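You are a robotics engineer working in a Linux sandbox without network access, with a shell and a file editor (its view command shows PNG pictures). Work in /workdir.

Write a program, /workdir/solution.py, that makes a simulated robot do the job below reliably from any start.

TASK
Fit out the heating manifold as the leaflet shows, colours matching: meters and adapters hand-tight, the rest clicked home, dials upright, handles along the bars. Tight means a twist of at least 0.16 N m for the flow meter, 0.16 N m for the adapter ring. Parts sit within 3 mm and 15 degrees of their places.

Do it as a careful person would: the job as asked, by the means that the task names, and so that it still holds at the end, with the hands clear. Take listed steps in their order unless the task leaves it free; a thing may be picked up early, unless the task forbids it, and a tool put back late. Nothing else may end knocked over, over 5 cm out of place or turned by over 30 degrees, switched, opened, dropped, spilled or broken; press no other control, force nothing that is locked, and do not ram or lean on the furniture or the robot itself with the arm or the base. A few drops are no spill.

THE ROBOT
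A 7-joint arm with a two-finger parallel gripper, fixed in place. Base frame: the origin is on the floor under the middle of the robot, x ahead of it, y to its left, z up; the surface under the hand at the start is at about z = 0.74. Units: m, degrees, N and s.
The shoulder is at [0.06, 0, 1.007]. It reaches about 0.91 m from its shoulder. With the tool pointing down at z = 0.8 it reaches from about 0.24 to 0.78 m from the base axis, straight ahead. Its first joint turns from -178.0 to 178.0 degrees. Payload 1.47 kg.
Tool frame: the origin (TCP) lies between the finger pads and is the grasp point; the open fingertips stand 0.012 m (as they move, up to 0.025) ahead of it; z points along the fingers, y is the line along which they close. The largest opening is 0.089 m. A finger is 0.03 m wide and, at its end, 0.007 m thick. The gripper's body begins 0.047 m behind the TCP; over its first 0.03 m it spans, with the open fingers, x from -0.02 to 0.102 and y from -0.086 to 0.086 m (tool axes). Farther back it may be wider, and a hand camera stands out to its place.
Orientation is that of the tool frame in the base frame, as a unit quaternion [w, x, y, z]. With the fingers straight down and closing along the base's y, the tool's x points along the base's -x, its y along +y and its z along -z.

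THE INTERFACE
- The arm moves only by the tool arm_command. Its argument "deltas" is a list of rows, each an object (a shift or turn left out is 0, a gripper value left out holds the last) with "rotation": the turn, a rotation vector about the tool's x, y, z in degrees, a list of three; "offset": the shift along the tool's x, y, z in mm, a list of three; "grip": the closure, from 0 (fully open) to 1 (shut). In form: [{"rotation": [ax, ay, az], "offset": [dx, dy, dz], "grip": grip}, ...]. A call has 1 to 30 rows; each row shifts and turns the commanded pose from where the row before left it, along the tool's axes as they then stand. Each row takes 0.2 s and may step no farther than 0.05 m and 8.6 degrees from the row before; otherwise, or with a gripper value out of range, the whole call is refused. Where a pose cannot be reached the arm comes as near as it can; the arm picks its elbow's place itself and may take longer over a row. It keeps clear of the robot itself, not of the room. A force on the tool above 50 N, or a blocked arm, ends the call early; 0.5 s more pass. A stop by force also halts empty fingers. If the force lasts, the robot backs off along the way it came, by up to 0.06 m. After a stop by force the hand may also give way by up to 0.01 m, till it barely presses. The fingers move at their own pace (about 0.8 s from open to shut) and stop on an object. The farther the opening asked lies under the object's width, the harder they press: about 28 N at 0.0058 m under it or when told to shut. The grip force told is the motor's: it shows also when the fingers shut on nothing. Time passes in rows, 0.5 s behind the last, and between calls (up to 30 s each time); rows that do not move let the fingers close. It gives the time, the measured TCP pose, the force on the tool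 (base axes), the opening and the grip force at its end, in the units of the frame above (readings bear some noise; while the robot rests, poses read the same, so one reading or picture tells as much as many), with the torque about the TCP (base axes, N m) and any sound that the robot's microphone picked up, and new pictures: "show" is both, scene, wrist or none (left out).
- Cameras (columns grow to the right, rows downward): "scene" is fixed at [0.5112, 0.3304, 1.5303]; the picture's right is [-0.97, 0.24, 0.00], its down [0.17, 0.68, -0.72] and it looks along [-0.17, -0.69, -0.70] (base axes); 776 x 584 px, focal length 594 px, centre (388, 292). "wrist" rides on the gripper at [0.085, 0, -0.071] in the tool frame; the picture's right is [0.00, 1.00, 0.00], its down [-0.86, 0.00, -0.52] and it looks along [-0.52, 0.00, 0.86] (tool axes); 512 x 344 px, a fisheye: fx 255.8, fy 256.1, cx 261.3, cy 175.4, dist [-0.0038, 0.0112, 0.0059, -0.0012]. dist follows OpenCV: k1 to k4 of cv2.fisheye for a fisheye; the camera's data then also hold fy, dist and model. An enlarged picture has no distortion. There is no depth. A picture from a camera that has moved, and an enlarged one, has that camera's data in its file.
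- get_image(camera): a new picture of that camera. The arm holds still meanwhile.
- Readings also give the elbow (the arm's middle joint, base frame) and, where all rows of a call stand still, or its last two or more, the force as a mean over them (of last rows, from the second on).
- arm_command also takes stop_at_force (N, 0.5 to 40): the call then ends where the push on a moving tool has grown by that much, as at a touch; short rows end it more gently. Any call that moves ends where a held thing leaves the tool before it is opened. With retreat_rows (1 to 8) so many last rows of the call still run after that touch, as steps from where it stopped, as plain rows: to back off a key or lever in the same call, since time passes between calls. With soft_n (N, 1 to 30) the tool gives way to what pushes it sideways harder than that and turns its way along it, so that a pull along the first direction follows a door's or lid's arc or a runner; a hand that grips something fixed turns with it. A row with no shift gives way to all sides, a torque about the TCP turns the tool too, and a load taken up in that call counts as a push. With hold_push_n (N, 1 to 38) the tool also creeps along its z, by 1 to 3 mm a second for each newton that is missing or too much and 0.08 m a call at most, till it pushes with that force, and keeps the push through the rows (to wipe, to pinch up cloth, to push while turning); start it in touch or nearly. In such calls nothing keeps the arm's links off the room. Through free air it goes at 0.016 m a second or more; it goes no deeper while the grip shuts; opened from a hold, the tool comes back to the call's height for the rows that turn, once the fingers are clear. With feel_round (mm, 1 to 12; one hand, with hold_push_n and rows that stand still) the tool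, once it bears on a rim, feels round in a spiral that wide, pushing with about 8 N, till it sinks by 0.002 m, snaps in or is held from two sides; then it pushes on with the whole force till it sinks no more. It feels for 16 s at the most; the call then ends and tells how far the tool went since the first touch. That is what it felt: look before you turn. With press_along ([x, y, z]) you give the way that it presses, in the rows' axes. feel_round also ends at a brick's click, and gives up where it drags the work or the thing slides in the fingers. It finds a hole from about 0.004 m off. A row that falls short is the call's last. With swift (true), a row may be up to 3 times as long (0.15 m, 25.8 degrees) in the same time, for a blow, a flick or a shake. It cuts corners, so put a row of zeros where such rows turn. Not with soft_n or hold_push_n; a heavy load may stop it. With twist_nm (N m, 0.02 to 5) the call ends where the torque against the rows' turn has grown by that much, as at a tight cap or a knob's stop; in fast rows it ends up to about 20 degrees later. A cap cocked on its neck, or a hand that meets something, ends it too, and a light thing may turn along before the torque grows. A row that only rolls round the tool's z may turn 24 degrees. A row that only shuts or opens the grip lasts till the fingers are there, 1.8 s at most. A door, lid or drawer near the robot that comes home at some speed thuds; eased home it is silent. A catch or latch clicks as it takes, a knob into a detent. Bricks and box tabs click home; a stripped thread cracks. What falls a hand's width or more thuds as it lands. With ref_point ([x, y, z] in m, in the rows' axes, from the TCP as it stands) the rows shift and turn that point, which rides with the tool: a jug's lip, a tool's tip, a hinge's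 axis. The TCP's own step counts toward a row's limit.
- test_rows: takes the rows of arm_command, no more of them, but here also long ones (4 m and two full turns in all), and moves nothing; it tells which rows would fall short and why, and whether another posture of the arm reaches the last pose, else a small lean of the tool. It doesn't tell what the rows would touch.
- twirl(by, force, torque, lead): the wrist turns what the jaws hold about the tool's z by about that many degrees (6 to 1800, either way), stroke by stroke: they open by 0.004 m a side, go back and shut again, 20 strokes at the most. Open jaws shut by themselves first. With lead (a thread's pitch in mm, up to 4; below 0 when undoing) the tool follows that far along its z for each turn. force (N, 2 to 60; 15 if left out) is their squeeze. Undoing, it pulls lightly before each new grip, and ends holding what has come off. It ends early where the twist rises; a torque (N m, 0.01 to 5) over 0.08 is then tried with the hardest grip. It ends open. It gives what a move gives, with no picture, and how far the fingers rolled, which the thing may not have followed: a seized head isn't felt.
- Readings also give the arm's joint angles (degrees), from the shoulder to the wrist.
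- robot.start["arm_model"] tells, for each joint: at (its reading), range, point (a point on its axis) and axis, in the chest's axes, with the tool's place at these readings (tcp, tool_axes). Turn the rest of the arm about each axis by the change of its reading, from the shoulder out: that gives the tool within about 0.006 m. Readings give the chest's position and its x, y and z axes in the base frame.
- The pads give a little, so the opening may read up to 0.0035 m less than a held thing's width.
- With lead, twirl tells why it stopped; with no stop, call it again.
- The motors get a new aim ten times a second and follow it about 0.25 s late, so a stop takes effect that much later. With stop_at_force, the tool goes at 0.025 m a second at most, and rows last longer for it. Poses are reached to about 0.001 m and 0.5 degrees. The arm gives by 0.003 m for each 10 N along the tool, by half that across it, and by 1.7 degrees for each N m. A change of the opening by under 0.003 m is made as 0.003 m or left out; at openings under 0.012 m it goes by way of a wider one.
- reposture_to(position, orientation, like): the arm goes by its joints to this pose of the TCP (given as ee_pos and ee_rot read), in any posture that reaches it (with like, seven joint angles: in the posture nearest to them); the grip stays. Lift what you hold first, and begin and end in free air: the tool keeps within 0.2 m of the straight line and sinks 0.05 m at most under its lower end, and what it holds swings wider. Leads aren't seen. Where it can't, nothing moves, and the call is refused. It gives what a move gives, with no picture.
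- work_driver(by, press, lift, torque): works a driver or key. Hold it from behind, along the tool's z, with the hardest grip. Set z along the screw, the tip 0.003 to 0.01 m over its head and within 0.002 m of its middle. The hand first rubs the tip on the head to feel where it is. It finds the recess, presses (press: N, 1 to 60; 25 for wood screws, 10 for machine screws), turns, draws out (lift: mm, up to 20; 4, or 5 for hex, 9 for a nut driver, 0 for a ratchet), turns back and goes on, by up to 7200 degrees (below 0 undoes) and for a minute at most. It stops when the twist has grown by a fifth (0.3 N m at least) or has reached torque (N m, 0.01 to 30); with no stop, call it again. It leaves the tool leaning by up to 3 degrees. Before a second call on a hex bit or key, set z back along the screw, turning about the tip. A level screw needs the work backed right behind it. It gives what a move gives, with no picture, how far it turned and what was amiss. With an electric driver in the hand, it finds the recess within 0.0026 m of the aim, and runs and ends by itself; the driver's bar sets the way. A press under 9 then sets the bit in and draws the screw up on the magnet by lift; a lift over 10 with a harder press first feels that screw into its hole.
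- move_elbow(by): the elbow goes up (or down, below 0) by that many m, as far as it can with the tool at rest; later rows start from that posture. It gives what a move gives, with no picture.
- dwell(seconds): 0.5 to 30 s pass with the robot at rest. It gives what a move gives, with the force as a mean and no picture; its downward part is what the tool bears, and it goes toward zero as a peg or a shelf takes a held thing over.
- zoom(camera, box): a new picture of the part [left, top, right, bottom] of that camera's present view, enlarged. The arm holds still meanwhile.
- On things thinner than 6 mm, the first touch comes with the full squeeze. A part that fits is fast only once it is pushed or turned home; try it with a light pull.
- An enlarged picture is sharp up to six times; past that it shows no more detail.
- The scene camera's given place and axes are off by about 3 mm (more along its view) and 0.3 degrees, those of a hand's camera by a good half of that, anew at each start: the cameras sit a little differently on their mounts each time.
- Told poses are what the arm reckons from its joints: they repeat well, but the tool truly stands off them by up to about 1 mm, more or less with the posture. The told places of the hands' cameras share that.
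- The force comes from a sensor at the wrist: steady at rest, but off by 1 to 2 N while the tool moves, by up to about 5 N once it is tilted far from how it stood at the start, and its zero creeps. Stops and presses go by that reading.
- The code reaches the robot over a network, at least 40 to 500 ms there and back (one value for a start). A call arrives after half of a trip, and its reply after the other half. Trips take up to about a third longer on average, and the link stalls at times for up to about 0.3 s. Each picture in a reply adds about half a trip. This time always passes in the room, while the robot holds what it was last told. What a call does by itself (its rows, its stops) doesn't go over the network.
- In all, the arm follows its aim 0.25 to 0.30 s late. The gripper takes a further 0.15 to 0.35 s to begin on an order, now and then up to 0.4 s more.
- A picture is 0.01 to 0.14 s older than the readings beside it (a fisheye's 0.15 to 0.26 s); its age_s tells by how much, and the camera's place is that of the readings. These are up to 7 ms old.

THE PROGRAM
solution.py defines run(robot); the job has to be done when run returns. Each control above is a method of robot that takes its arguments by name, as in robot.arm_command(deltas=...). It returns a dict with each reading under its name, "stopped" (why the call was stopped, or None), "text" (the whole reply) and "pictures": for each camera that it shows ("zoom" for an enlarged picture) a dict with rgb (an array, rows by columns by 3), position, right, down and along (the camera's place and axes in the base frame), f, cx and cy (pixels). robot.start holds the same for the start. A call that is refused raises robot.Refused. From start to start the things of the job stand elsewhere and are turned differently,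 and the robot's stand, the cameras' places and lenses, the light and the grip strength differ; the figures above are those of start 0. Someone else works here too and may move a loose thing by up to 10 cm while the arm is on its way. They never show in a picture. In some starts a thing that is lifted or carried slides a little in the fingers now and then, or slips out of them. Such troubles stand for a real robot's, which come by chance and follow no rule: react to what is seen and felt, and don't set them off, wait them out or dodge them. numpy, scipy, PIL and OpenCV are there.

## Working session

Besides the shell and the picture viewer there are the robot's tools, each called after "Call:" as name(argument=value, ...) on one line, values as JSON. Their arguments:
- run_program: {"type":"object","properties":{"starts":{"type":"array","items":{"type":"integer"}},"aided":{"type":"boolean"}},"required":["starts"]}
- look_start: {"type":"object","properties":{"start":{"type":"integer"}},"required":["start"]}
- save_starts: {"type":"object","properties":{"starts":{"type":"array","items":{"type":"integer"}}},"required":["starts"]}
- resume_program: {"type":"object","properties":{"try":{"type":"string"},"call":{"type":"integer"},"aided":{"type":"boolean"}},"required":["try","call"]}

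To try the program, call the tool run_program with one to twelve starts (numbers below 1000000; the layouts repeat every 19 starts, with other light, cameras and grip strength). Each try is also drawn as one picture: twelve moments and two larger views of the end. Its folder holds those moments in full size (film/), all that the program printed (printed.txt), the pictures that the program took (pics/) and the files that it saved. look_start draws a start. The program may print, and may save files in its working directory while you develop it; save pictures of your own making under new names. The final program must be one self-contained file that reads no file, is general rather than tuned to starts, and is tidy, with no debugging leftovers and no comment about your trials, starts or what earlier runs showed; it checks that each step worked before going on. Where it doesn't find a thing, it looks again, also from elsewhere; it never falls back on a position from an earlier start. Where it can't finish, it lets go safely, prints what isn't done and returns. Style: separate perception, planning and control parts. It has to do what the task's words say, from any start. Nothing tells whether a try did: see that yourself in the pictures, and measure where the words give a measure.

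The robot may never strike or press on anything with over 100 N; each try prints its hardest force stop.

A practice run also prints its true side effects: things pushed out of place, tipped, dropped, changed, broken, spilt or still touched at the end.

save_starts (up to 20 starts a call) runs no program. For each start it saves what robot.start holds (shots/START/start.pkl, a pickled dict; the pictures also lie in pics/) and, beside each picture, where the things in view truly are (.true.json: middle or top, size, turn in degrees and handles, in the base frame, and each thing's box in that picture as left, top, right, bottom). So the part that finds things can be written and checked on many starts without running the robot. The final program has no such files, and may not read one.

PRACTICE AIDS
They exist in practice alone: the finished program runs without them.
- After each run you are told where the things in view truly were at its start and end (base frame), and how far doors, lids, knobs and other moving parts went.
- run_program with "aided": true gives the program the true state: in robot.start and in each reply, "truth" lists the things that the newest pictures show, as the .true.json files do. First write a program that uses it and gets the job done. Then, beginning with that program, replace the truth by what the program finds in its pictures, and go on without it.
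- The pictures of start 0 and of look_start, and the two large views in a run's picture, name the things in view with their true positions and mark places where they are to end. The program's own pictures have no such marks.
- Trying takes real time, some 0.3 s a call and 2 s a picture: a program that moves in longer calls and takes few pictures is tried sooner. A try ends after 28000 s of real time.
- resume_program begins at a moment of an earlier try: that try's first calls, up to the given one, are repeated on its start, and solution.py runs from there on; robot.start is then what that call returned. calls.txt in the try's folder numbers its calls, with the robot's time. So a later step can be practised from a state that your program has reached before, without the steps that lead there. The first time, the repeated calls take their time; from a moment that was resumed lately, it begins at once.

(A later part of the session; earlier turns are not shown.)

```bash
cd /workdir; cat src/f_job.py
```

```text
# =============================================================================
# The job
# =============================================================================

class Scout:
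    """Gets about over the bench and looks at it."""
    # Places on the manifold to look down on, and from how high: the whole bench, then its nooks.
    OVERVIEW = [(0, 100, 420), (-340, 90, 420), (-340, -120, 420), (0, -130, 420), (340, -120, 420), (340, 90, 420)]
    NOOKS = [(-110, 0, 330), (60, 0, 330), (170, 160, 350), (-170, 160, 350), (-480, 170, 350), (-500, -150, 350),
             (-170, -210, 350), (170, -210, 350), (460, -190, 350), (460, 170, 350)]

    def __init__(self, robot):
        self.arm = Arm(robot)
        self.cameras = Cameras(robot, self.arm)
        self.bench = Bench()
        self.planner = Planner(Kinematics(robot.start), self.bench)
        self.held = None
        self.searches = 0

    def rise(self, height):
        self.arm.slide(shift(z=height) @ self.arm.pose)

    def go(self, goal, opening=None):
        """Moves over all things to a pose in free air."""
        carried = self.held and self.held.carried
        points = hand_points(*{round(self.arm.opening), round(opening or self.arm.opening)})
        if carried:
            points = np.concatenate([points, mapped(carried.pose, carried.kind.outline)])
        self.planner.joints = self.arm.joints
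        route = self.planner.route(self.arm.pose, goal, points, carried)
        if not alike(route[0], self.arm.pose, 2):
            self.arm.slide(route[0])
        self.arm.follow(route, opening, Arm.CARRYING if carried else Arm.STRIDE)
        arrived = alike(route[-1], self.arm.pose, 8)
        self.unwind(points)
        if not arrived:
            raise Setback("the arm does not get there")
        self.arm.slide(goal)
        self.planner.joints = self.arm.joints
        self.check_grip()

    def unwind(self, points):
        """Brings the elbow back over the arm if it has wandered to a side."""
        self.planner.joints = self.arm.joints
        (joints,), (reached,) = self.planner.kinematics.solve(self.arm.pose[None])
        if reached and np.abs(joints - self.arm.joints).max() > (55 if self.held else 28):
            lift = self.planner.swing_room(joints, points)
            if lift > 0:
                self.rise(lift)
            self.arm.reposture(self.arm.pose, joints)

    def check_grip(self):
        if self.held and self.arm.opening < self.held.hold.width - 5:
            raise Setback(f"the {self.held.carried.kind.name} slipped out of the fingers")

    def screens(self):
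        """What hides the bench from the hand camera, loose parts and the hand aside."""
        held = self.held.carried.kind.hull if self.held else []
        return self.bench.screens() + [block.at(self.arm.pose @ self.held.carried.pose) for block in held]

    def look_down(self, place, height):
        """A view from that high over a place on the table."""
        place = np.append(place[:2], TABLE)
        self.go(self.planner.viewpoint(place, height), WIDEST)
        return self.cameras.zoom(place, 256, self.screens())

    def measure_manifold(self, rough):
        """Measures its pose and the hand camera's mount from close by."""
        self.bench.place_manifold(rough)
        views = []
        for x, y, heading in ((-20, 0, 180), (-90, 0, 180), (0, -10, 90), (70, 0, 0), (-10, 10, -45)):
            with contextlib.suppress(Setback):
                self.go(rough @ shift(x, y, 195) @ hand_pose(heading, 0), WIDEST)
                views.append(self.cameras.zoom(mapped(rough, [x - 20 * np.cos(np.radians(heading)), 0, 80]), 256))
        if len(views) < 3:
            raise Setback("the manifold cannot be looked at")
        manifold, mount, found = calibrate(views, rough)
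        if found < 0.6:
            raise Setback("the manifold is not where it seemed to be")
        self.bench.place_manifold(manifold)
        self.cameras.mount = mount

    def find_manifold(self):
        """Looks for it with the fixed camera, and again with the arm swung out of the way."""
        for side in (40, -40, 80, -80):
            rough, fit = spot_manifold(self.cameras.scene())
            if fit > 0.3:
                with contextlib.suppress(Setback):
                    return self.measure_manifold(rough)
            self.rise(TABLE + 380 - self.arm.pose[2, 3])
            self.arm.follow(turn(z=np.linspace(0, side, 60)) @ self.arm.pose)
        raise Setback("the manifold is not to be seen")

    def read_leaflet(self):
        """The actuators' colours from the valve end on."""
        for height, offset in ((310, 180), (360, 140), (270, 220), (400, 220)):
            with contextlib.suppress(Setback):
                plan = mapped(self.bench.leaflet, PLAN_PANEL.pose[:3, 3])
                self.go(self.planner.viewpoint(plan, height, (35, 50, 65), [offset]), WIDEST)
                leaflet = find_leaflet(self.cameras.whole(), self.bench.manifold)
                if leaflet is not None:
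                    self.bench.leaflet = leaflet
                    order = read_actuator_order(self.cameras.zoom(mapped(leaflet, PLAN_PANEL.pose[:3, 3]), 200), leaflet)
                    if order:
                        return order
        raise Setback("the leaflet cannot be read")

    def survey(self):
        """Finds the loose parts."""
        views = []
        for x, y, height in self.OVERVIEW:
            with contextlib.suppress(Setback):
                views.append(self.look_down(mapped(self.bench.manifold, [x, y, 0]), height))
        if not views:
            raise Setback("the bench cannot be looked at")
        self.cameras.grey = np.median([view.grey for view in views], 0)
        for view in views:
            view.grey = self.cameras.grey
            self.bench.take_in(view)
        self.search(KINDS, [(mapped(self.bench.manifold, [x, y, 0]), height) for x, y, height in self.NOOKS])

    def search(self, kinds, places):
        """Looks down on one place after the other till no part of these kinds is missing."""
        for place, height in places:
            if all(self.bench.missing(kind) <= 0 for kind in kinds):
                return
            self.scan(place, height)

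    def scan(self, place, height=330):
        with contextlib.suppress(Setback):
            self.bench.take_in(self.look_down(place, height))

    def search_round(self, place, kind):
        """Looks farther and farther from a place, each time from new points, as long as such a part is missing."""
        self.searches += 1
        aside = mapped(turn(z=137 * self.searches), [40, 0, 0])
        places = [(mapped(self.bench.manifold, aside + [x, y, 0]), height) for x, y, height in self.OVERVIEW + self.NOOKS]
        self.search([kind], sorted(places, key=lambda entry: norm((entry[0] - place)[:2]) - entry[1]))

    def sight(self, part):
        """The part as it shows now, from here or else from higher up."""
        for look in (lambda: self.cameras.zoom(part.middle, 280, self.screens()), lambda: self.look_down(part.middle, 330)):
            seen = [other for other in self.bench.take_in(look()) if other.kind is part.kind]
            seen = min(seen, key=lambda other: norm(other.middle - part.middle), default=None)
            if seen and norm(seen.middle - part.middle) < 25:
                return seen
        self.bench.forget(part)
        raise Setback(f"the {part.kind.name} is not where it was")

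    def look_at_held(self, locate=as_slid):
        """Measures how the part lies between the fingers, and returns whether that is news."""
        tool, carried = self.arm.pose, self.held.carried
        part = Part(carried.kind, tool @ carried.pose)
        view = self.cameras.zoom(part.middle, 190)
        seen = locate(view, part, moved_to(tool, mapped(part.pose, self.held.hold.point)))
        self.held.carried = Part(carried.kind, inv(tool) @ with_dial_read(view, seen or part).pose)
        return seen is not None


class Handler(Scout):
    """Picks loose parts up, sets them down and stands them up."""

    def take(self, part, seat, shifted=False):
        """Picks a part up for its next move toward the seat; one that has just been shifted is not shifted again."""
        for looks in range(6):
            grasp = self.planner.move_for(part, seat, forward_only=shifted) or self.planner.move_for(part, seat)
            if grasp is None:
                self.planner.shunned.append(part.pose)
                raise Setback(f"there is no way to grasp the {part.kind.name}")
            if looks == 5 or looks and alike(self.planner.favoured, grasp.tool, 15):
                break
            with self.planner.trying(grasp.tool):
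                self.go(self.planner.hover(grasp.tool, WIDEST), WIDEST)
            self.planner.favoured = grasp.tool
            part = self.sight(part)
        self.planner.favoured = None
        self.pinch(part, grasp)
        aside = self.planner.way_out(self.arm.pose, grasp)
        if aside.any():
            self.arm.touch(shift(*aside + UP) @ self.arm.pose, 1.5, 8)

    def pinch(self, part, grasp):
        """Comes down over the part and shuts the fingers on it."""
        with self.planner.trying(grasp.tool):
            self.go(self.planner.hover(grasp.tool, grasp.opening), grasp.opening)
            if self.arm.touch(grasp.tool, 4, 5) and not alike(grasp.tool, self.arm.pose, 2):
                raise Setback(f"the hand met something on its way down to the {part.kind.name}")
            self.arm.grip(0)
            self.bench.forget(part)
            if abs(self.arm.opening - grasp.hold.width + 1) > 4:
                self.arm.grip(grasp.opening)
                raise Setback(f"the fingers did not close on the {part.kind.name}")
        grasp.carried = Part(part.kind, inv(self.arm.pose) @ part.pose)
        grasp.carried.pose[1, 3] -= mapped(grasp.carried.pose, grasp.hold.point)[1]
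        self.held = grasp
        self.look_at_held(as_pinched)

    def release(self, gap):
        self.arm.grip(min(self.held.hold.width + 2 * gap, WIDEST))
        self.held = None

    def set_down(self, seat, near=None):
        """Puts the held part on the table, upright if it can, and returns it."""
        held, width = self.held, self.held.hold.width
        for _ in range(3):
            lean = self.planner.attainable(held.carried, width, held.lean or 0)
            tool = self.planner.placing(held.carried, width, lean, seat, self.arm.pose[:3, 3] if near is None else near)
            spot = mapped(tool, held.carried.middle)
            with self.planner.trying(tool):
                self.go(shift(z=Planner.CARRY + 3) @ tool)
            if not self.look_at_held():
                break
        tool = self.planner.lowered(held.carried, width, lean, heading_of(tool), spot)
        self.arm.slide(shift(z=Planner.CARRY) @ tool)
        if self.arm.touch(shift(z=4) @ tool, 4, 5) and not alike(tool, self.arm.pose, 9):
            self.planner.shunned.append(tool)
            raise Setback("something is in the way on the table")
        self.arm.touch(shift(z=-18) @ tool, 0.8, 2.5)
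        self.check_grip()
        part = Part(held.carried.kind, came_to_rest(Part(held.carried.kind, self.arm.pose @ held.carried.pose), lean), 0.6)
        self.release(8)
        self.bench.loose.append(part)
        self.rise(30)
        return part

    def let_go(self):
        """Gets the hand clear and empty; what it still holds is put on the table."""
        for _ in range(3):
            try:
                stuck = self.arm.touch(shift(z=30) @ self.arm.pose, 4, 12)
                if self.arm.opening < 4:
                    self.held = None
                if self.held and stuck:
                    self.release(4)
                    self.rise(40)
                if self.held and self.arm.opening < self.held.hold.width - 5:
                    self.held.hold = replace(self.held.hold, width=round(self.arm.opening))
                    self.held.carried.pose = shift(z=18) @ self.held.carried.pose
                if self.held:
                    self.set_down(self.bench.seat_for(self.held.carried.kind))
                return
            except Setback as setback:
                print(f"Putting the part down: {setback}; trying again")
        if self.held:
            self.arm.touch(shift(z=TABLE - self.arm.pose[2, 3]) @ self.arm.pose, 2, 4)
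            self.release(6)
            self.arm.touch(shift(z=60) @ self.arm.pose, 4, 12)

    def make_room(self, part):
        """Moves loose parts aside that hinder grasping this one."""
        for _ in range(3):
            other = self.planner.hindrance(part)
            if other is None:
                return
            self.take(other, self.bench.seat_for(other.kind))
            self.set_down(self.bench.seat_for(other.kind), part.middle + 300 * unit(other.middle - part.middle))
            part = min(self.bench.of_kind(part.kind) or [part], key=lambda known: norm(known.middle - part.middle))

    def fetch(self, seat):
        """Gets a part for the seat into the hand, upright and held from above."""
        if not self.bench.of_kind(seat.kind):
            self.search_round(seat.pose(self.bench.manifold)[:3, 3], seat.kind)
        if not self.bench.of_kind(seat.kind):
            raise Missing(f"no {seat.kind.name} is to be seen")
        self.make_room(self.planner.next_part(seat))
        part, shifted = self.planner.next_part(seat), False
        for _ in range(6):
            self.take(part, seat, shifted)
            if self.held.lean is None:
                return
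            shifted = abs(self.held.lean - lean_of(self.arm.pose @ self.held.carried.pose)) < 20
            part = self.set_down(seat)
        raise Setback(f"the {seat.kind.name} does not come to stand")


class Fitter(Handler):
    """Fits the parts one by one."""
    TIGHT = 0.24
    ATTEMPTS = 8

    def tool_at(self, seat, heading, height):
        """The tool's pose at which the held part stands upright on the seat's axis at that height."""
        carried = self.held.carried.pose
        return seat.pose(self.bench.manifold, height) @ turn(z=heading + bearing((hand_pose(0, 0) @ carried)[:3, 0])) @ inv(carried)

    def held_height(self):
        return (inv(self.bench.manifold) @ self.arm.pose @ self.held.carried.pose)[2, 3]

    def insert(self, seat):
        """Brings the held part onto its seat."""
        self.go(self.tool_at(seat, self.planner.fitting_heading(seat, self.held.carried), seat.mouth + 36))
        self.look_at_held()
        if not self.held.square:
            raise Setback(f"the {seat.kind.name} has slid in the fingers")
        mouth = seat.pose(self.bench.manifold, BAR_TOP[seat.y] + 10)[:3, 3]
        self.bench.manifold = refit_manifold(self.cameras.zoom(mouth, 200, self.screens()[len(PIPEWORK):]), self.bench.measured)
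        heading = self.planner.fitting_heading(seat, self.held.carried)
        self.arm.slide(self.tool_at(seat, heading, seat.mouth + 30))
        if self.arm.touch(self.tool_at(seat, heading, seat.mouth + 4), 4, 5):
            raise Setback("something is in the way over the seat")
        self.arm.touch(self.tool_at(seat, heading, seat.rest - 3), 1.5 if seat.mouth < seat.rest + 20 else 2.5, 3)
        if self.held_height() > seat.rest + 2:
            self.arm.feel_round()
        self.check_grip()
        if self.held_height() > seat.rest + 2.5:
            raise Setback(f"the {seat.kind.name} does not go onto its seat")

    def at_seat(self, seat, heading, height):
        """The tool's pose for gripping the part that stands on the seat at that height."""
        return seat.pose(self.bench.manifold, height + seat.kind.holds[0].tcp_height) @ hand_pose(heading, 0)

    def regrip(self, seat, heading, height, facing=0.0):
        """Shuts the open fingers on the part that stands on the seat at that height."""
        hold, tool = seat.kind.holds[0], self.at_seat(seat, heading, height)
        self.arm.slide(tool, 10)
        self.arm.tare()
        self.arm.grip(0)
        part = seat.pose(self.bench.manifold, height) @ turn(z=facing)
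        self.held = Grasp(tool, Part(seat.kind, inv(self.arm.pose) @ part), hold, hold.width + 7, 0)
        self.check_grip()

    def inspect(self, seat):
        """Looks at a seat from close by, and returns the part that is on it, or None."""
        heading = 5 * self.planner.seat_costs(seat).argmin()
        self.go(self.planner.hover(self.at_seat(seat, heading, seat.mouth - 15), WIDEST), WIDEST)
        seat.filled = False
        view = self.cameras.zoom(seat.pose(self.bench.manifold, seat.rest + seat.kind.height / 2)[:3, 3], 190, self.screens())
        part = find_on_seat(view, seat, self.bench.manifold)
        seat.filled = part is not None
        return part

    def lift_off(self, seat, part):
        """Takes a part that is perched on its seat off it, and puts it on the table."""
        seat.filled = False
        grasp = self.planner.move_for(part, seat, self.planner.relief([seat.on]), forward_only=True)
        if grasp is None:
            raise Setback(f"there is no way to grasp the {part.kind.name}")
        self.pinch(part, grasp)
        if self.arm.touch(shift(z=20) @ self.arm.pose, 1.5, 15):
            raise Setback(f"the {part.kind.name} is jammed on its seat")
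        self.set_down(seat)

    def retake(self, seat):
        """Takes hold of the part that was left on its seat, unless it is gone or has to be lifted off."""
        part = self.inspect(seat)
        if part is None:
            return
        local = inv(self.bench.manifold) @ part.pose
        if lean_of(local) > 9 or norm(local[:2, 3] - [seat.x, seat.y]) > 3.5:
            return self.lift_off(seat, part)
        heading, opening = self.planner.retaking_heading(seat, part), seat.kind.holds[0].width + 9
        tool = self.at_seat(seat, heading, local[2, 3])
        self.go(self.planner.hover(tool, opening), opening)
        if self.arm.touch(tool, 4, 5) and not alike(tool, self.arm.pose, 2):
            raise Setback(f"the hand met something on its way down to the {seat.kind.name}")
        self.regrip(seat, heading, local[2, 3], bearing(local[:3, 0]))
        self.look_at_held(as_pinched)
        seat.filled = not self.comes_off()

    def true_up(self, seat):
        """Turns the held part on its seat till it faces as it should."""
        part = Part(seat.kind, self.arm.pose @ self.held.carried.pose)
        if seat.kind in THERMOMETERS.values():
            part = with_dial_read(self.cameras.zoom(part.middle, 190), part)
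        askew = min(wrap(bearing((inv(self.bench.manifold) @ part.pose)[:3, 0]) - np.array(seat.kind.facings)), key=abs)
        if abs(askew) > 20:
            raise Setback(f"the {seat.kind.name} is turned the wrong way")
        if abs(askew) > 3:
            self.arm.roll(askew, swing=4, twist_nm=0.1)

    def heading(self):
        return heading_of(inv(self.bench.manifold) @ self.arm.pose)

    def comes_off(self):
        """Tries the held part with a light pull."""
        return not self.arm.touch(shift(z=6) @ self.arm.pose, 0.4, 3)

    def push(self, seat, forces, clicks, sinking):
        """Pushes ever harder till the part clicks or the tool has sunk by that much."""
        floor = self.arm.pose[2, 3] - sinking - seat.rest + seat.home
        for force in forces:
            if self.arm.clicks == clicks and self.arm.pose[2, 3] > floor:
                self.arm.press(force)

    def click(self, seat, clicks):
        """Presses the part home: in the fingers, and if that is not enough with the fingertips on its top."""
        if seat.kind.facings:
            self.true_up(seat)
        self.push(seat, (10, 16, 22, 27, 32), clicks, 4)
        self.arm.press(1)
        self.release(4)
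        if self.arm.clicks > clicks:
            return
        heading, kind = self.heading(), seat.kind
        top = seat.pose(self.bench.manifold, seat.rest + kind.shoulder + finger_reach(kind.straddle)) @ hand_pose(heading, 0)
        self.rise(top[2, 3] + 12 - self.arm.pose[2, 3])
        self.arm.grip(kind.straddle)
        self.arm.slide(shift(z=9) @ top)
        self.arm.touch(shift(z=-12) @ top, 1, 4)
        self.push(seat, (20, 30, 38, 38), clicks, 6)
        if self.arm.clicks == clicks:
            self.arm.touch(shift(z=-5) @ self.arm.pose, 0.4, 8)
        self.arm.press(1)
        self.rise(15)
        if self.arm.clicks == clicks:
            self.arm.grip(kind.holds[0].width + 8)
            self.regrip(seat, heading, seat.rest)
            if self.comes_off():
                raise Setback(f"the {kind.name} does not click")
            self.release(4)

    def wind_back(self, seat, start, end, turned):
        """Lets go of the part, turns the hand from the `start` heading's side to `end`, and takes hold again."""
        self.release(3.5)
        self.arm.roll((self.heading() - start + 180) % 360 - 180 + start - end)
        self.regrip(seat, end, max(seat.rest - turned * THREAD_LEAD / 360, seat.home))

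    def tighten(self):
        """Turns on in small steps as long as the twist rises, and returns whether the part got tight."""
        twists = []
        while len(twists) < 14 and (len(twists) < 4 or twists[-1] > 0.1):
            self.arm.roll(3)
            twists.append(self.arm.twist)
            if twists[-1] > self.TIGHT:
                return True
        return np.mean(twists[-4:]) > 0.85 * self.TIGHT

    def screw(self, seat, turned):
        """Starts the thread under a light push, and turns the part in stroke by stroke; `turned` is how far it is in already."""
        first, last = self.planner.sweep(seat)
        middle, tight = (first + last) / 2, False

        def left():
            return wrap(self.heading() - middle) + middle - last

        before = left()
        poses = nudged(self.arm.pose, np.outer(np.linspace(0, -before, int(before / 8) + 2), np.eye(6)[5]), seat.pose(self.bench.manifold))
        stopped = self.arm.command(steps_of(inv(poses[:-1]) @ poses[1:]), hold_push_n=4, twist_nm=0.14)
        self.arm.press(1)
        while not tight and turned < 1.5 * THREAD_TURN:
            turned += before - left()
            self.wind_back(seat, middle, first, turned)
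            before = left()
            tight = stopped and self.tighten()
            if not tight:
                swing = Arm.ROLL if turned + before < 0.9 * THREAD_TURN else 10
                stopped = self.arm.roll(left(), THREAD_LEAD, swing, twist_nm=0.14)
        if tight and turned > 0.8 * THREAD_TURN:
            self.release(3.5)
            return
        for turned in np.arange(min(turned, THREAD_TURN), -120, last - first):
            self.wind_back(seat, middle, last, turned)
            self.arm.roll(last - first, THREAD_LEAD)
        if not self.comes_off():
            self.release(3.5)
        raise Setback(f"the {seat.kind.name} {'is cocked on its thread' if tight else 'does not get tight'}")

    def fit(self, seat):
        """Fits a part on the seat: the one that was left there, or else a loose one."""
        if seat.filled:
            self.retake(seat)
        if not self.held:
            self.fetch(seat)
        clicks, turned = self.arm.clicks, 0.0
        if seat.filled:
            turned = np.clip((seat.rest - self.held_height()) * 360 / THREAD_LEAD, 0, THREAD_TURN)
        else:
            self.insert(seat)
            seat.filled = True
        if seat.screwed:
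            self.screw(seat, turned)
        else:
            self.click(seat, clicks)
        seat.done = True
        self.rise(50)

    def recover(self, seat):
        """Gets the hand clear and empty, and looks at what has become of things."""
        self.planner.favoured = None
        place, kind = self.arm.pose[:3, 3], self.held.carried.kind if self.held else seat.kind
        self.let_go()
        if not seat.done and norm((place - seat.pose(self.bench.manifold)[:3, 3])[:2]) < 90:
            with contextlib.suppress(Setback):
                self.inspect(seat)
        self.scan(place)
        self.search_round(place, kind)

    def attempt(self, step, seat):
        """Tries a step for a seat till it works, or till there is no more hope."""
        for _ in range(self.ATTEMPTS):
            try:
                return None if seat.done else step(seat)
            except Missing as missing:
                return print(f"{seat}: {missing}")
            except Setback as setback:
                print(f"{seat}: {setback}; trying again")
                self.recover(seat)

    def bring_out(self, seat):
        """Moves the parts for this seat into the open that the ones fitted before would shut in."""
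        for _ in range(seat.kind.count):
            part = self.planner.to_be_shut_in(seat)
            if part is None:
                return
            self.make_room(part)
            self.take(min(self.bench.of_kind(part.kind) or [part], key=lambda known: norm(known.middle - part.middle)), seat)
            self.set_down(seat)

    def work(self):
        self.find_manifold()
        self.bench.seats = seats_in_order(self.read_leaflet())
        self.survey()
        for seat in {seat.kind: seat for seat in self.bench.seats}.values():
            self.attempt(self.bring_out, seat)
        for seat in 2 * self.bench.seats:
            if seat.on is None or seat.on.done:
                self.attempt(self.fit, seat)


def run(robot):
    fitter = Fitter(robot)
    try:
        fitter.work()
    except Setback as setback:
        print(f"Stopped: {setback}")
    finally:
        fitter.let_go()
        for seat in [seat for seat in fitter.bench.seats if not seat.done] if fitter.bench.seats else ["the whole job"]:
            print(f"Not done: {seat}")
```

```bash
cd /workdir; sed -n 1,330p src/c_perception.py
```

```text
# =============================================================================
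# Perception
# =============================================================================

class View:
    """A picture, the camera that took it, and what is known to block its sight."""

    def __init__(self, picture, mount=np.eye(4), grey=None, screens=()):
        self.rgb = np.asarray(picture["rgb"], np.float32)
        self.told = np.eye(4)
        axes = np.array([picture["right"], picture["down"], picture["along"]], float).T
        self.told[:3, :3] = Rotation.from_matrix(axes).as_matrix()
        self.told[:3, 3] = 1000 * np.asarray(picture["position"])
        self.pose = self.told @ mount
        self.focal = np.array([picture["f"], picture.get("fy") or picture["f"]])
        self.centre = np.array([picture["cx"], picture["cy"]]) - 0.5
        self.fisheye = picture.get("dist")
        self.screens = list(screens)
        self.known_slopes = {}
        self.grey = np.median(self.rgb[::4, ::4].reshape(-1, 3), 0) if grey is None else grey

    @property
    def eye(self):
        return self.pose[:3, 3]

    def bent(self, angle):
        return angle * np.polyval([*self.fisheye[::-1], 1], angle ** 2)

    def pixels(self, local):
        """Where points given in the camera's frame show."""
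        if self.fisheye is None:
            return self.centre + self.focal * local[..., :2] / np.maximum(local[..., 2:], 1e-3)
        off = norm(local[..., :2], axis=-1, keepdims=True) + 1e-9
        return self.centre + self.focal * local[..., :2] / off * self.bent(np.arctan2(off, local[..., 2:]))

    def project(self, points):
        return self.pixels(mapped(inv(self.pose), points))

    def on_level(self, pixels, height):
        """The points at that height which the pixels look at."""
        flat = (pixels - self.centre) / self.focal
        ahead = np.ones_like(flat[..., :1])
        if self.fisheye is not None:
            angles = np.linspace(0, 1.5, 200)
            angle = np.interp(norm(flat, axis=-1, keepdims=True), self.bent(angles), angles)
            flat, ahead = unit(flat) * np.sin(angle), np.cos(angle)
        rays = np.concatenate([flat, ahead], -1) @ self.pose[:3, :3].T
        return self.eye + rays * (height - self.eye[2]) / np.minimum(rays[..., 2:], -0.02)

    def contains(self, pixels, margin=2):
        return ((pixels > margin) & (pixels < np.array(self.rgb.shape[1::-1]) - 1 - margin)).all(-1)

    @staticmethod
    def sample(image, pixels):
        """Interpolates an image at a two-dimensional array of pixels."""
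        return cv2.remap(image, pixels.astype(np.float32), None, cv2.INTER_LINEAR, borderValue=0)

    @cached_property
    def balanced(self):
        """The picture with the table's grey at 1."""
        return cv2.GaussianBlur((self.rgb + 2) / (self.grey + 2).astype(np.float32), (0, 0), 0.6)

    def shows(self, points):
        """Whether each point lies in the picture with nothing known in front of it."""
        shown = self.contains(self.project(points), 4)
        for screen in self.screens:
            shown &= ~screen.hides(points, self.eye)
        return shown

    def slopes(self, scale):
        """The products xx, xy and yy of the picture's slopes per mm, for things of `scale` pixels a mm."""
        scale = 1.25 ** np.round(np.log(scale) / np.log(1.25))
        if scale not in self.known_slopes:
            smooth = cv2.GaussianBlur(self.balanced, (0, 0), 0.25 * scale)
            y, x = (slope * scale / (smooth.mean(2, keepdims=True) + 0.4) for slope in np.gradient(smooth, axis=(0, 1)))
            products = np.stack([(x * x).sum(2), (x * y).sum(2), (y * y).sum(2)], -1).astype(np.float32)
            self.known_slopes[scale] = cv2.GaussianBlur(products, (0, 0), 0.4 * scale)
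        return self.known_slopes[scale]

    @cached_property
    def hsv(self):
        return cv2.split(cv2.cvtColor(self.balanced, cv2.COLOR_RGB2HSV))

    def tint(self, middle, width, least):
        """How well each pixel lies in a range of hues with at least that saturation, from 0 to 1."""
        hue, saturation, value = self.hsv
        return ramp(np.abs(wrap(hue - middle)), width + 5, width) * ramp(saturation, least - 0.1, least + 0.1) * ramp(value, 0.1, 0.2)

    @cached_property
    def colours(self):
        """For each of COLOURS, how much each pixel looks like it, from 0 to 1."""
        (_, saturation, value), tint = self.hsv, self.tint
        pixel = (self.eye[2] - TABLE) / self.focal[0]
        small = cv2.resize(np.clip(100 * value, 60, 135).astype(np.uint8), None, fx=pixel / 5, fy=pixel / 5, interpolation=cv2.INTER_AREA)
        ground = cv2.resize(cv2.medianBlur(small, 21), value.shape[::-1]).astype(np.float32) / 100
        plain = ramp(saturation, 0.35, 0.22)
        ridge = value / cv2.morphologyEx(value, cv2.MORPH_OPEN, np.ones((int(7 / pixel) * 2 + 1,) * 2))
        return np.stack([tint(0, 10, 0.42), tint(25, 6, 0.45), tint(46, 8, 0.48), tint(135, 28, 0.24),
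                         tint(220, 15, 0.42), tint(270, 20, 0.28), plain * ramp(value / ground, 1.0, 1.2),
                         ramp(saturation, 0.5, 0.35) * ramp(value / ground, 0.85, 0.65), plain * ramp(ridge, 1.06, 1.24) * ramp(value / ground, 1.3, 1.1)]).astype(np.float32)


def telling(colours, upward):
    """How much a surface's colour tells: white that faces sideways looks as grey as the table."""
    return np.where(colours == COLOURS.index("white"), ramp(upward, 0.05, 0.45), 1)


def colour_votes(view, evidence, colours, pixels, upward):
    """What the evidence says of rows of surface points; grey ones may look dark unless they face upward."""
    votes = np.zeros(upward.shape)
    for colour in np.unique(colours):
        these = colours == colour
        votes[:, these] = view.sample(evidence[colour], pixels[:, these])
        if COLOURS[colour] == "grey":
            dark = view.sample(evidence[COLOURS.index("dark")], pixels[:, these])
            votes[:, these] += ramp(upward[:, these], 0.8, 0.4) * np.maximum(dark - votes[:, these], 0)
    return votes


def colour_match(view, evidence, skin, poses, most=400):
    """For each pose, the seen area (mm2) of the skin that the evidence speaks for less that
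    which it speaks against, and the whole area that faces the camera."""
    points, normals, areas, colours = (column[:most] for column in skin)
    areas = areas * max(1, len(skin[0]) / most)
    local, upward = inv(view.pose) @ poses, poses[:, 2, :3] @ normals.T
    seen = mapped(local, points)
    facing = areas * np.maximum(0, -(normals @ local[:, :3, :3].swapaxes(1, 2) * unit(seen)).sum(-1)) * telling(colours, upward)
    return (colour_votes(view, evidence, colours, view.pixels(seen), upward) * facing).sum(1), facing.sum(1)


def climb(score, pose, pivot, strides, rounds=4):
    """Moves a pose uphill on `score` in ever smaller strides."""
    strides = np.array(strides, float)
    moves = grid(*[(0, -1, 1) if stride else (0,) for stride in strides])
    place = np.zeros(6)
    for _ in range(rounds):
        for _ in range(8):
            best = np.argmax(score(nudged(pose, place + moves * strides, pivot)))
            place += moves[best] * strides
            if best == 0:
                break
        strides /= 2
    return nudged(pose, place, pivot)


def nearest_edges(view, pixels, normals, gate):
    """For each pixel, the way along its normal to a strong, near edge, and that edge's strength."""
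    steps = np.arange(-2 * gate - 1.5, 2 * gate + 1.6, 0.5)
    profile = view.sample(view.balanced, pixels[:, None] + steps[:, None] * normals[:, None])
    level = (profile[:, 2:] + profile[:, :-2]).mean(-1) / 2 + 0.4
    slope = norm(profile[:, 2:] - profile[:, :-2], axis=-1) / level
    before, here, after = slope[:, :-2], slope[:, 1:-1], slope[:, 2:]
    places = steps[2:-2] + 0.25 * (before - after) / np.minimum(before - 2 * here + after, -1e-6)
    peaks = np.where((here >= before) & (here > after), here, 0)
    best = (np.sqrt(peaks) * np.exp(-0.5 * (steps[2:-2] / gate) ** 2)).argmax(1)[:, None]
    return np.take_along_axis(places, best, 1)[:, 0], np.take_along_axis(peaks, best, 1)[:, 0]


def fit_edges(views, shape, relative, spread, gates=(1.2, 0.8, 0.6, 0.4, 0.4), start=None):
    """Finds the unknowns for which the shape's edges lie on those in the views.

    relative(unknowns, view) is the shape's pose in that camera's frame, and `spread` says how far
    from zero each unknown is expected. Returns them and the share of the edges that were found.
    """
    spread = np.maximum(np.asarray(spread, float), 1e-4)
    unknowns = np.zeros(len(spread)) if start is None else np.array(start, float)
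    found = 0.0
    for gate in gates:
        rows, misses, weights = [], [], []
        for view in views:
            local = relative(unknowns, view)
            points, directions = shape.edges(inv(local)[:3, 3])
            shown = view.shows(mapped(view.pose @ local, points))
            points, directions = points[shown], directions[shown]
            if len(points) < 10:
                continue
            pixels = view.pixels(mapped(local, points))
            normals = unit(view.pixels(mapped(local, points + 0.05 * directions)) - pixels)[:, ::-1] * [1, -1]
            scale = view.focal[0] / np.median(norm(mapped(local, points), axis=1))
            miss, strength = nearest_edges(view, pixels, normals, max(1.0, gate * scale))
            slopes = [((view.pixels(mapped(relative(unknowns + 0.01 * axis, view), points)) - pixels) * normals).sum(1) / 0.01
                      for axis in np.eye(len(spread))]
            noise = max(0.5, 0.15 * scale)
            rows.append(np.array(slopes).T / noise)
            misses.append(miss / noise)
            weights.append(ramp(strength, 0.02, 0.12))
        if not rows:
            break
        rows, misses, weights = np.concatenate(rows), np.concatenate(misses), np.concatenate(weights)
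        step = np.zeros(len(spread))
        for _ in range(4):
            trust = 0.1 * weights / (1 + ((misses - rows @ step) * 0.4 / gate) ** 2)
            step = np.linalg.solve(rows.T * trust @ rows + np.diag(spread ** -2), rows.T * trust @ misses - unknowns / spread ** 2)
        unknowns += step
        found = np.mean((weights > 0.2) & (np.abs(misses - rows @ step) < 2))
    return unknowns, found


def spot_manifold(view):
    """The manifold's rough pose from any view of the bench, and how well it fits, up to about 1."""
    cell = 4.0
    xs, ys = np.arange(-300, 1100, cell), np.arange(-1000, 1000, cell)

    def plan_view(image, height):
        return view.sample(image, view.project(grid(xs, ys, [TABLE + height])).reshape(len(xs), len(ys), 2))

    def stencil(inside, outside):
        return (inside / inside.sum() - outside / outside.sum()).astype(np.float32)

    hue, saturation, _ = view.hsv
    wood = plan_view((ramp(saturation, 0.1, 0.35) * (np.abs(hue - 38) < 18)).astype(np.float32), 12)
    brass = (ramp(saturation, 0.55, 0.68) * (np.abs(hue - 43) < 14)).astype(np.float32)
    bosses = [(plan_view(brass, BAR_TOP[FLOW] + 8), PORTS + (VENT_PORT,), FLOW),
              (plan_view(brass, BAR_TOP[RETURN] + 9), PORTS, RETURN)]
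    span = np.arange(-64, 65) * cell
    best = (-1.0, np.eye(4))
    for heading in range(0, 360, 3):
        x, y, _ = mapped(turn(z=-heading), grid(span, span, [0])).T.reshape(3, len(span), len(span))
        off = np.maximum(np.abs(x + 17) - 183, np.abs(y) - 83)
        score = cv2.filter2D(wood, -1, stencil(off < 0, (off > 5) & (off < 30)), borderType=cv2.BORDER_CONSTANT)
        for image, places, bar in bosses:
            off = np.min([np.hypot(x - place, y - bar) for place in places], 0)
            score += 0.4 * cv2.filter2D(image, -1, stencil(off < 12, (off > 18) & (off < 28)), borderType=cv2.BORDER_CONSTANT)
        i, j = np.unravel_index(score.argmax(), score.shape)
        pose = shift(xs[i], ys[j], TABLE) @ turn(z=heading)
        faces_robot = inv(pose)[1, 3] < 0
        if faces_robot and score[i, j] > best[0]:
            best = (score[i, j], pose)
    return best[1], best[0]


def calibrate(views, rough):
    """Fits the manifold's pose and the hand camera's true seat on its mount to close views.

    Returns both and the share of the manifold's edges that were found."""
    spread = np.array([20, 20, 0.6, 0, 0, 5, 4, 4, 5, 0.25, 0.25, 0.25]) + 1e-4

    def relative(unknowns, view):
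        return inv(view.told @ motion(unknowns[6:])) @ rough @ motion(unknowns[:6])

    bosses = np.array([lathe.origin + lathe.corners[:, 1].max() * UP for lathe in MANIFOLD.lathes])
    def score(view, poses):
        return colour_match(view, {COLOURS.index("brass"): brass[view]}, MANIFOLD.skin, poses)[0]

    brass = {view: 2 * view.tint(48, 13, 0.52) - 1 for view in views}
    tries = rough @ motion(grid(np.arange(-40, 41, 4), np.arange(-56, 57, 4), [0], [0], [0], [-4, -2, 0, 2, 4]))
    nearer = tries[sum(score(view, tries) for view in views).argmax()]
    sightings = []
    for view in views:
        pixels = view.project(mapped(climb(partial(score, view), nearer, nearer, [2, 2, 4, 0, 0, 1], 3), bosses))
        sightings.append((view, pixels, view.contains(pixels)))

    def misses(unknowns):
        return np.concatenate([(view.pixels(mapped(relative(unknowns, view), bosses)) - pixels)[shown].ravel()
                               for view, pixels, shown in sightings] + [unknowns / spread])

    start = least_squares(misses, np.zeros(12), x_scale=spread, loss="soft_l1").x
    unknowns, found = fit_edges(views, MANIFOLD, relative, spread, (1.0, 0.8, 0.6, 0.5, 0.4, 0.4), start)
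    return rough @ motion(unknowns[:6]), motion(unknowns[6:]), found


def find_leaflet(view, manifold):
    """The leaflet's pose, found by the brown plan of the manifold on it, or None."""
    hue, saturation, _ = view.hsv
    brown = (ramp(saturation, 0.2, 0.4) * ramp(np.abs(hue - 37), 16, 10)).astype(np.float32)
    points = PLAN_PANEL.pose[:3, 3] + grid(np.arange(-94, 95, 6), np.arange(-42, 43, 4), [0])
    off = PLAN_PANEL.distance(points)
    weights = (off < 0.5) / (off < 0.5).sum() - (off > 0.5) / (off > 0.5).sum()
    lean = turn(x=LEAFLET_LEAN)

    def score(stands):
        return view.sample(brown, view.project(mapped(stands @ lean, points))) @ weights

    stands = manifold @ motion(grid(np.arange(-150, 151, 15), np.arange(150, 351, 10), [0], [0], [0], np.arange(-24, 25, 8)))
    stand = stands[score(stands).argmax()]
    stand = climb(score, stand, stand @ shift(x=100), [6, 6, 0, 0, 0, 3])
    if score(stand[None])[0] < 0.3:
        return None
    steps, _ = fit_edges([view], Shape([], [SHEET, PLAN_PANEL]), lambda steps, view: inv(view.pose) @ stand @ motion(steps) @ lean,
                         [10, 10, 0, 0, 0, 3], (6, 4, 3, 2, 2))
    return stand @ motion(steps) @ lean


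def read_actuator_order(view, leaflet):
    """The actuators' colours on the leaflet's plan, from the valve end on, or None."""
    ring = mapped(turn(z=np.arange(0, 360, 15)), [6.0, 0, 0])
    pixels = view.project(mapped(leaflet, np.array([ring + [x, y, 0] for x, y in PLAN_VALVES])))
    shares = {colour: view.sample(view.colours[COLOURS.index(colour)], pixels).mean(1) for colour in ACTUATORS}
    order = max(itertools.permutations(ACTUATORS), key=lambda order: sum(shares[c][i] for i, c in enumerate(order)))
    return order if sum(shares[colour][i] > 0.4 for i, colour in enumerate(order)) >= 2 else None


def edge_match(view, shape, poses):
    """For poses near the first, how well the shape's edges fall on edges of the same direction."""
    points, directions = shape.edges(mapped(inv(poses[0]), view.eye))
    shown = np.flatnonzero(view.shows(mapped(poses[0], points)))
    shown = shown[::len(shown) // 150 + 1]
    if len(shown) < 10:
        return np.zeros(len(poses))
    points, directions = points[shown], directions[shown]
    x, y = unit(view.project(mapped(poses[0], points + 0.05 * directions)) - view.project(mapped(poses[0], points))).T
    scale = view.focal[0] / norm(poses[0, :3, 3] - view.eye)
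    xx, xy, yy = np.moveaxis(view.sample(view.slopes(scale), view.project(mapped(poses, points))), -1, 0)
    strength = np.sqrt(np.maximum((xx - yy) * (y * y - x * x) - 4 * xy * x * y, 0))
    return (strength / (strength + 0.15)).mean(1)


def refined(view, part, pivot, spread, gates=(0.7, 0.5, 0.4, 0.4)):
    """The part moved, in the frame `pivot`, so that its edges fit the view."""
    back = inv(view.pose)
    steps, found = fit_edges([view], part.kind.shape, lambda steps, _: back @ nudged(part.pose, steps, pivot), spread, gates)
    return Part(part.kind, nudged(part.pose, steps, pivot), found)


def with_dial_read(view, part):
    """The part; a thermometer turned so that the coloured field of its dial lies toward its -y."""
    if part.kind not in THERMOMETERS.values():
        return part
    angles = np.arange(0, 360, 4)
    spokes = mapped(part.pose @ turn(z=angles), grid([0], -np.arange(6, 12.1, 1), [part.kind.height]))
    share = view.sample(view.colours[COLOURS.index(part.kind.colour)], view.project(spokes)).mean(1)
    pull = np.maximum(share - share.max() / 4, 0) @ np.exp(1j * np.radians(angles))
    return Part(part.kind, part.pose @ turn(z=np.angle(pull, deg=True)), part.match)


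def agreement(view, kind, poses, most=400):
    """For poses near the first, how well a part's edges and colours agree with the view."""
    area, whole = colour_match(view, view.colours, kind.shape.skin, poses, most)
    return edge_match(view, kind.shape, poses) + 0.3 * area / whole
```

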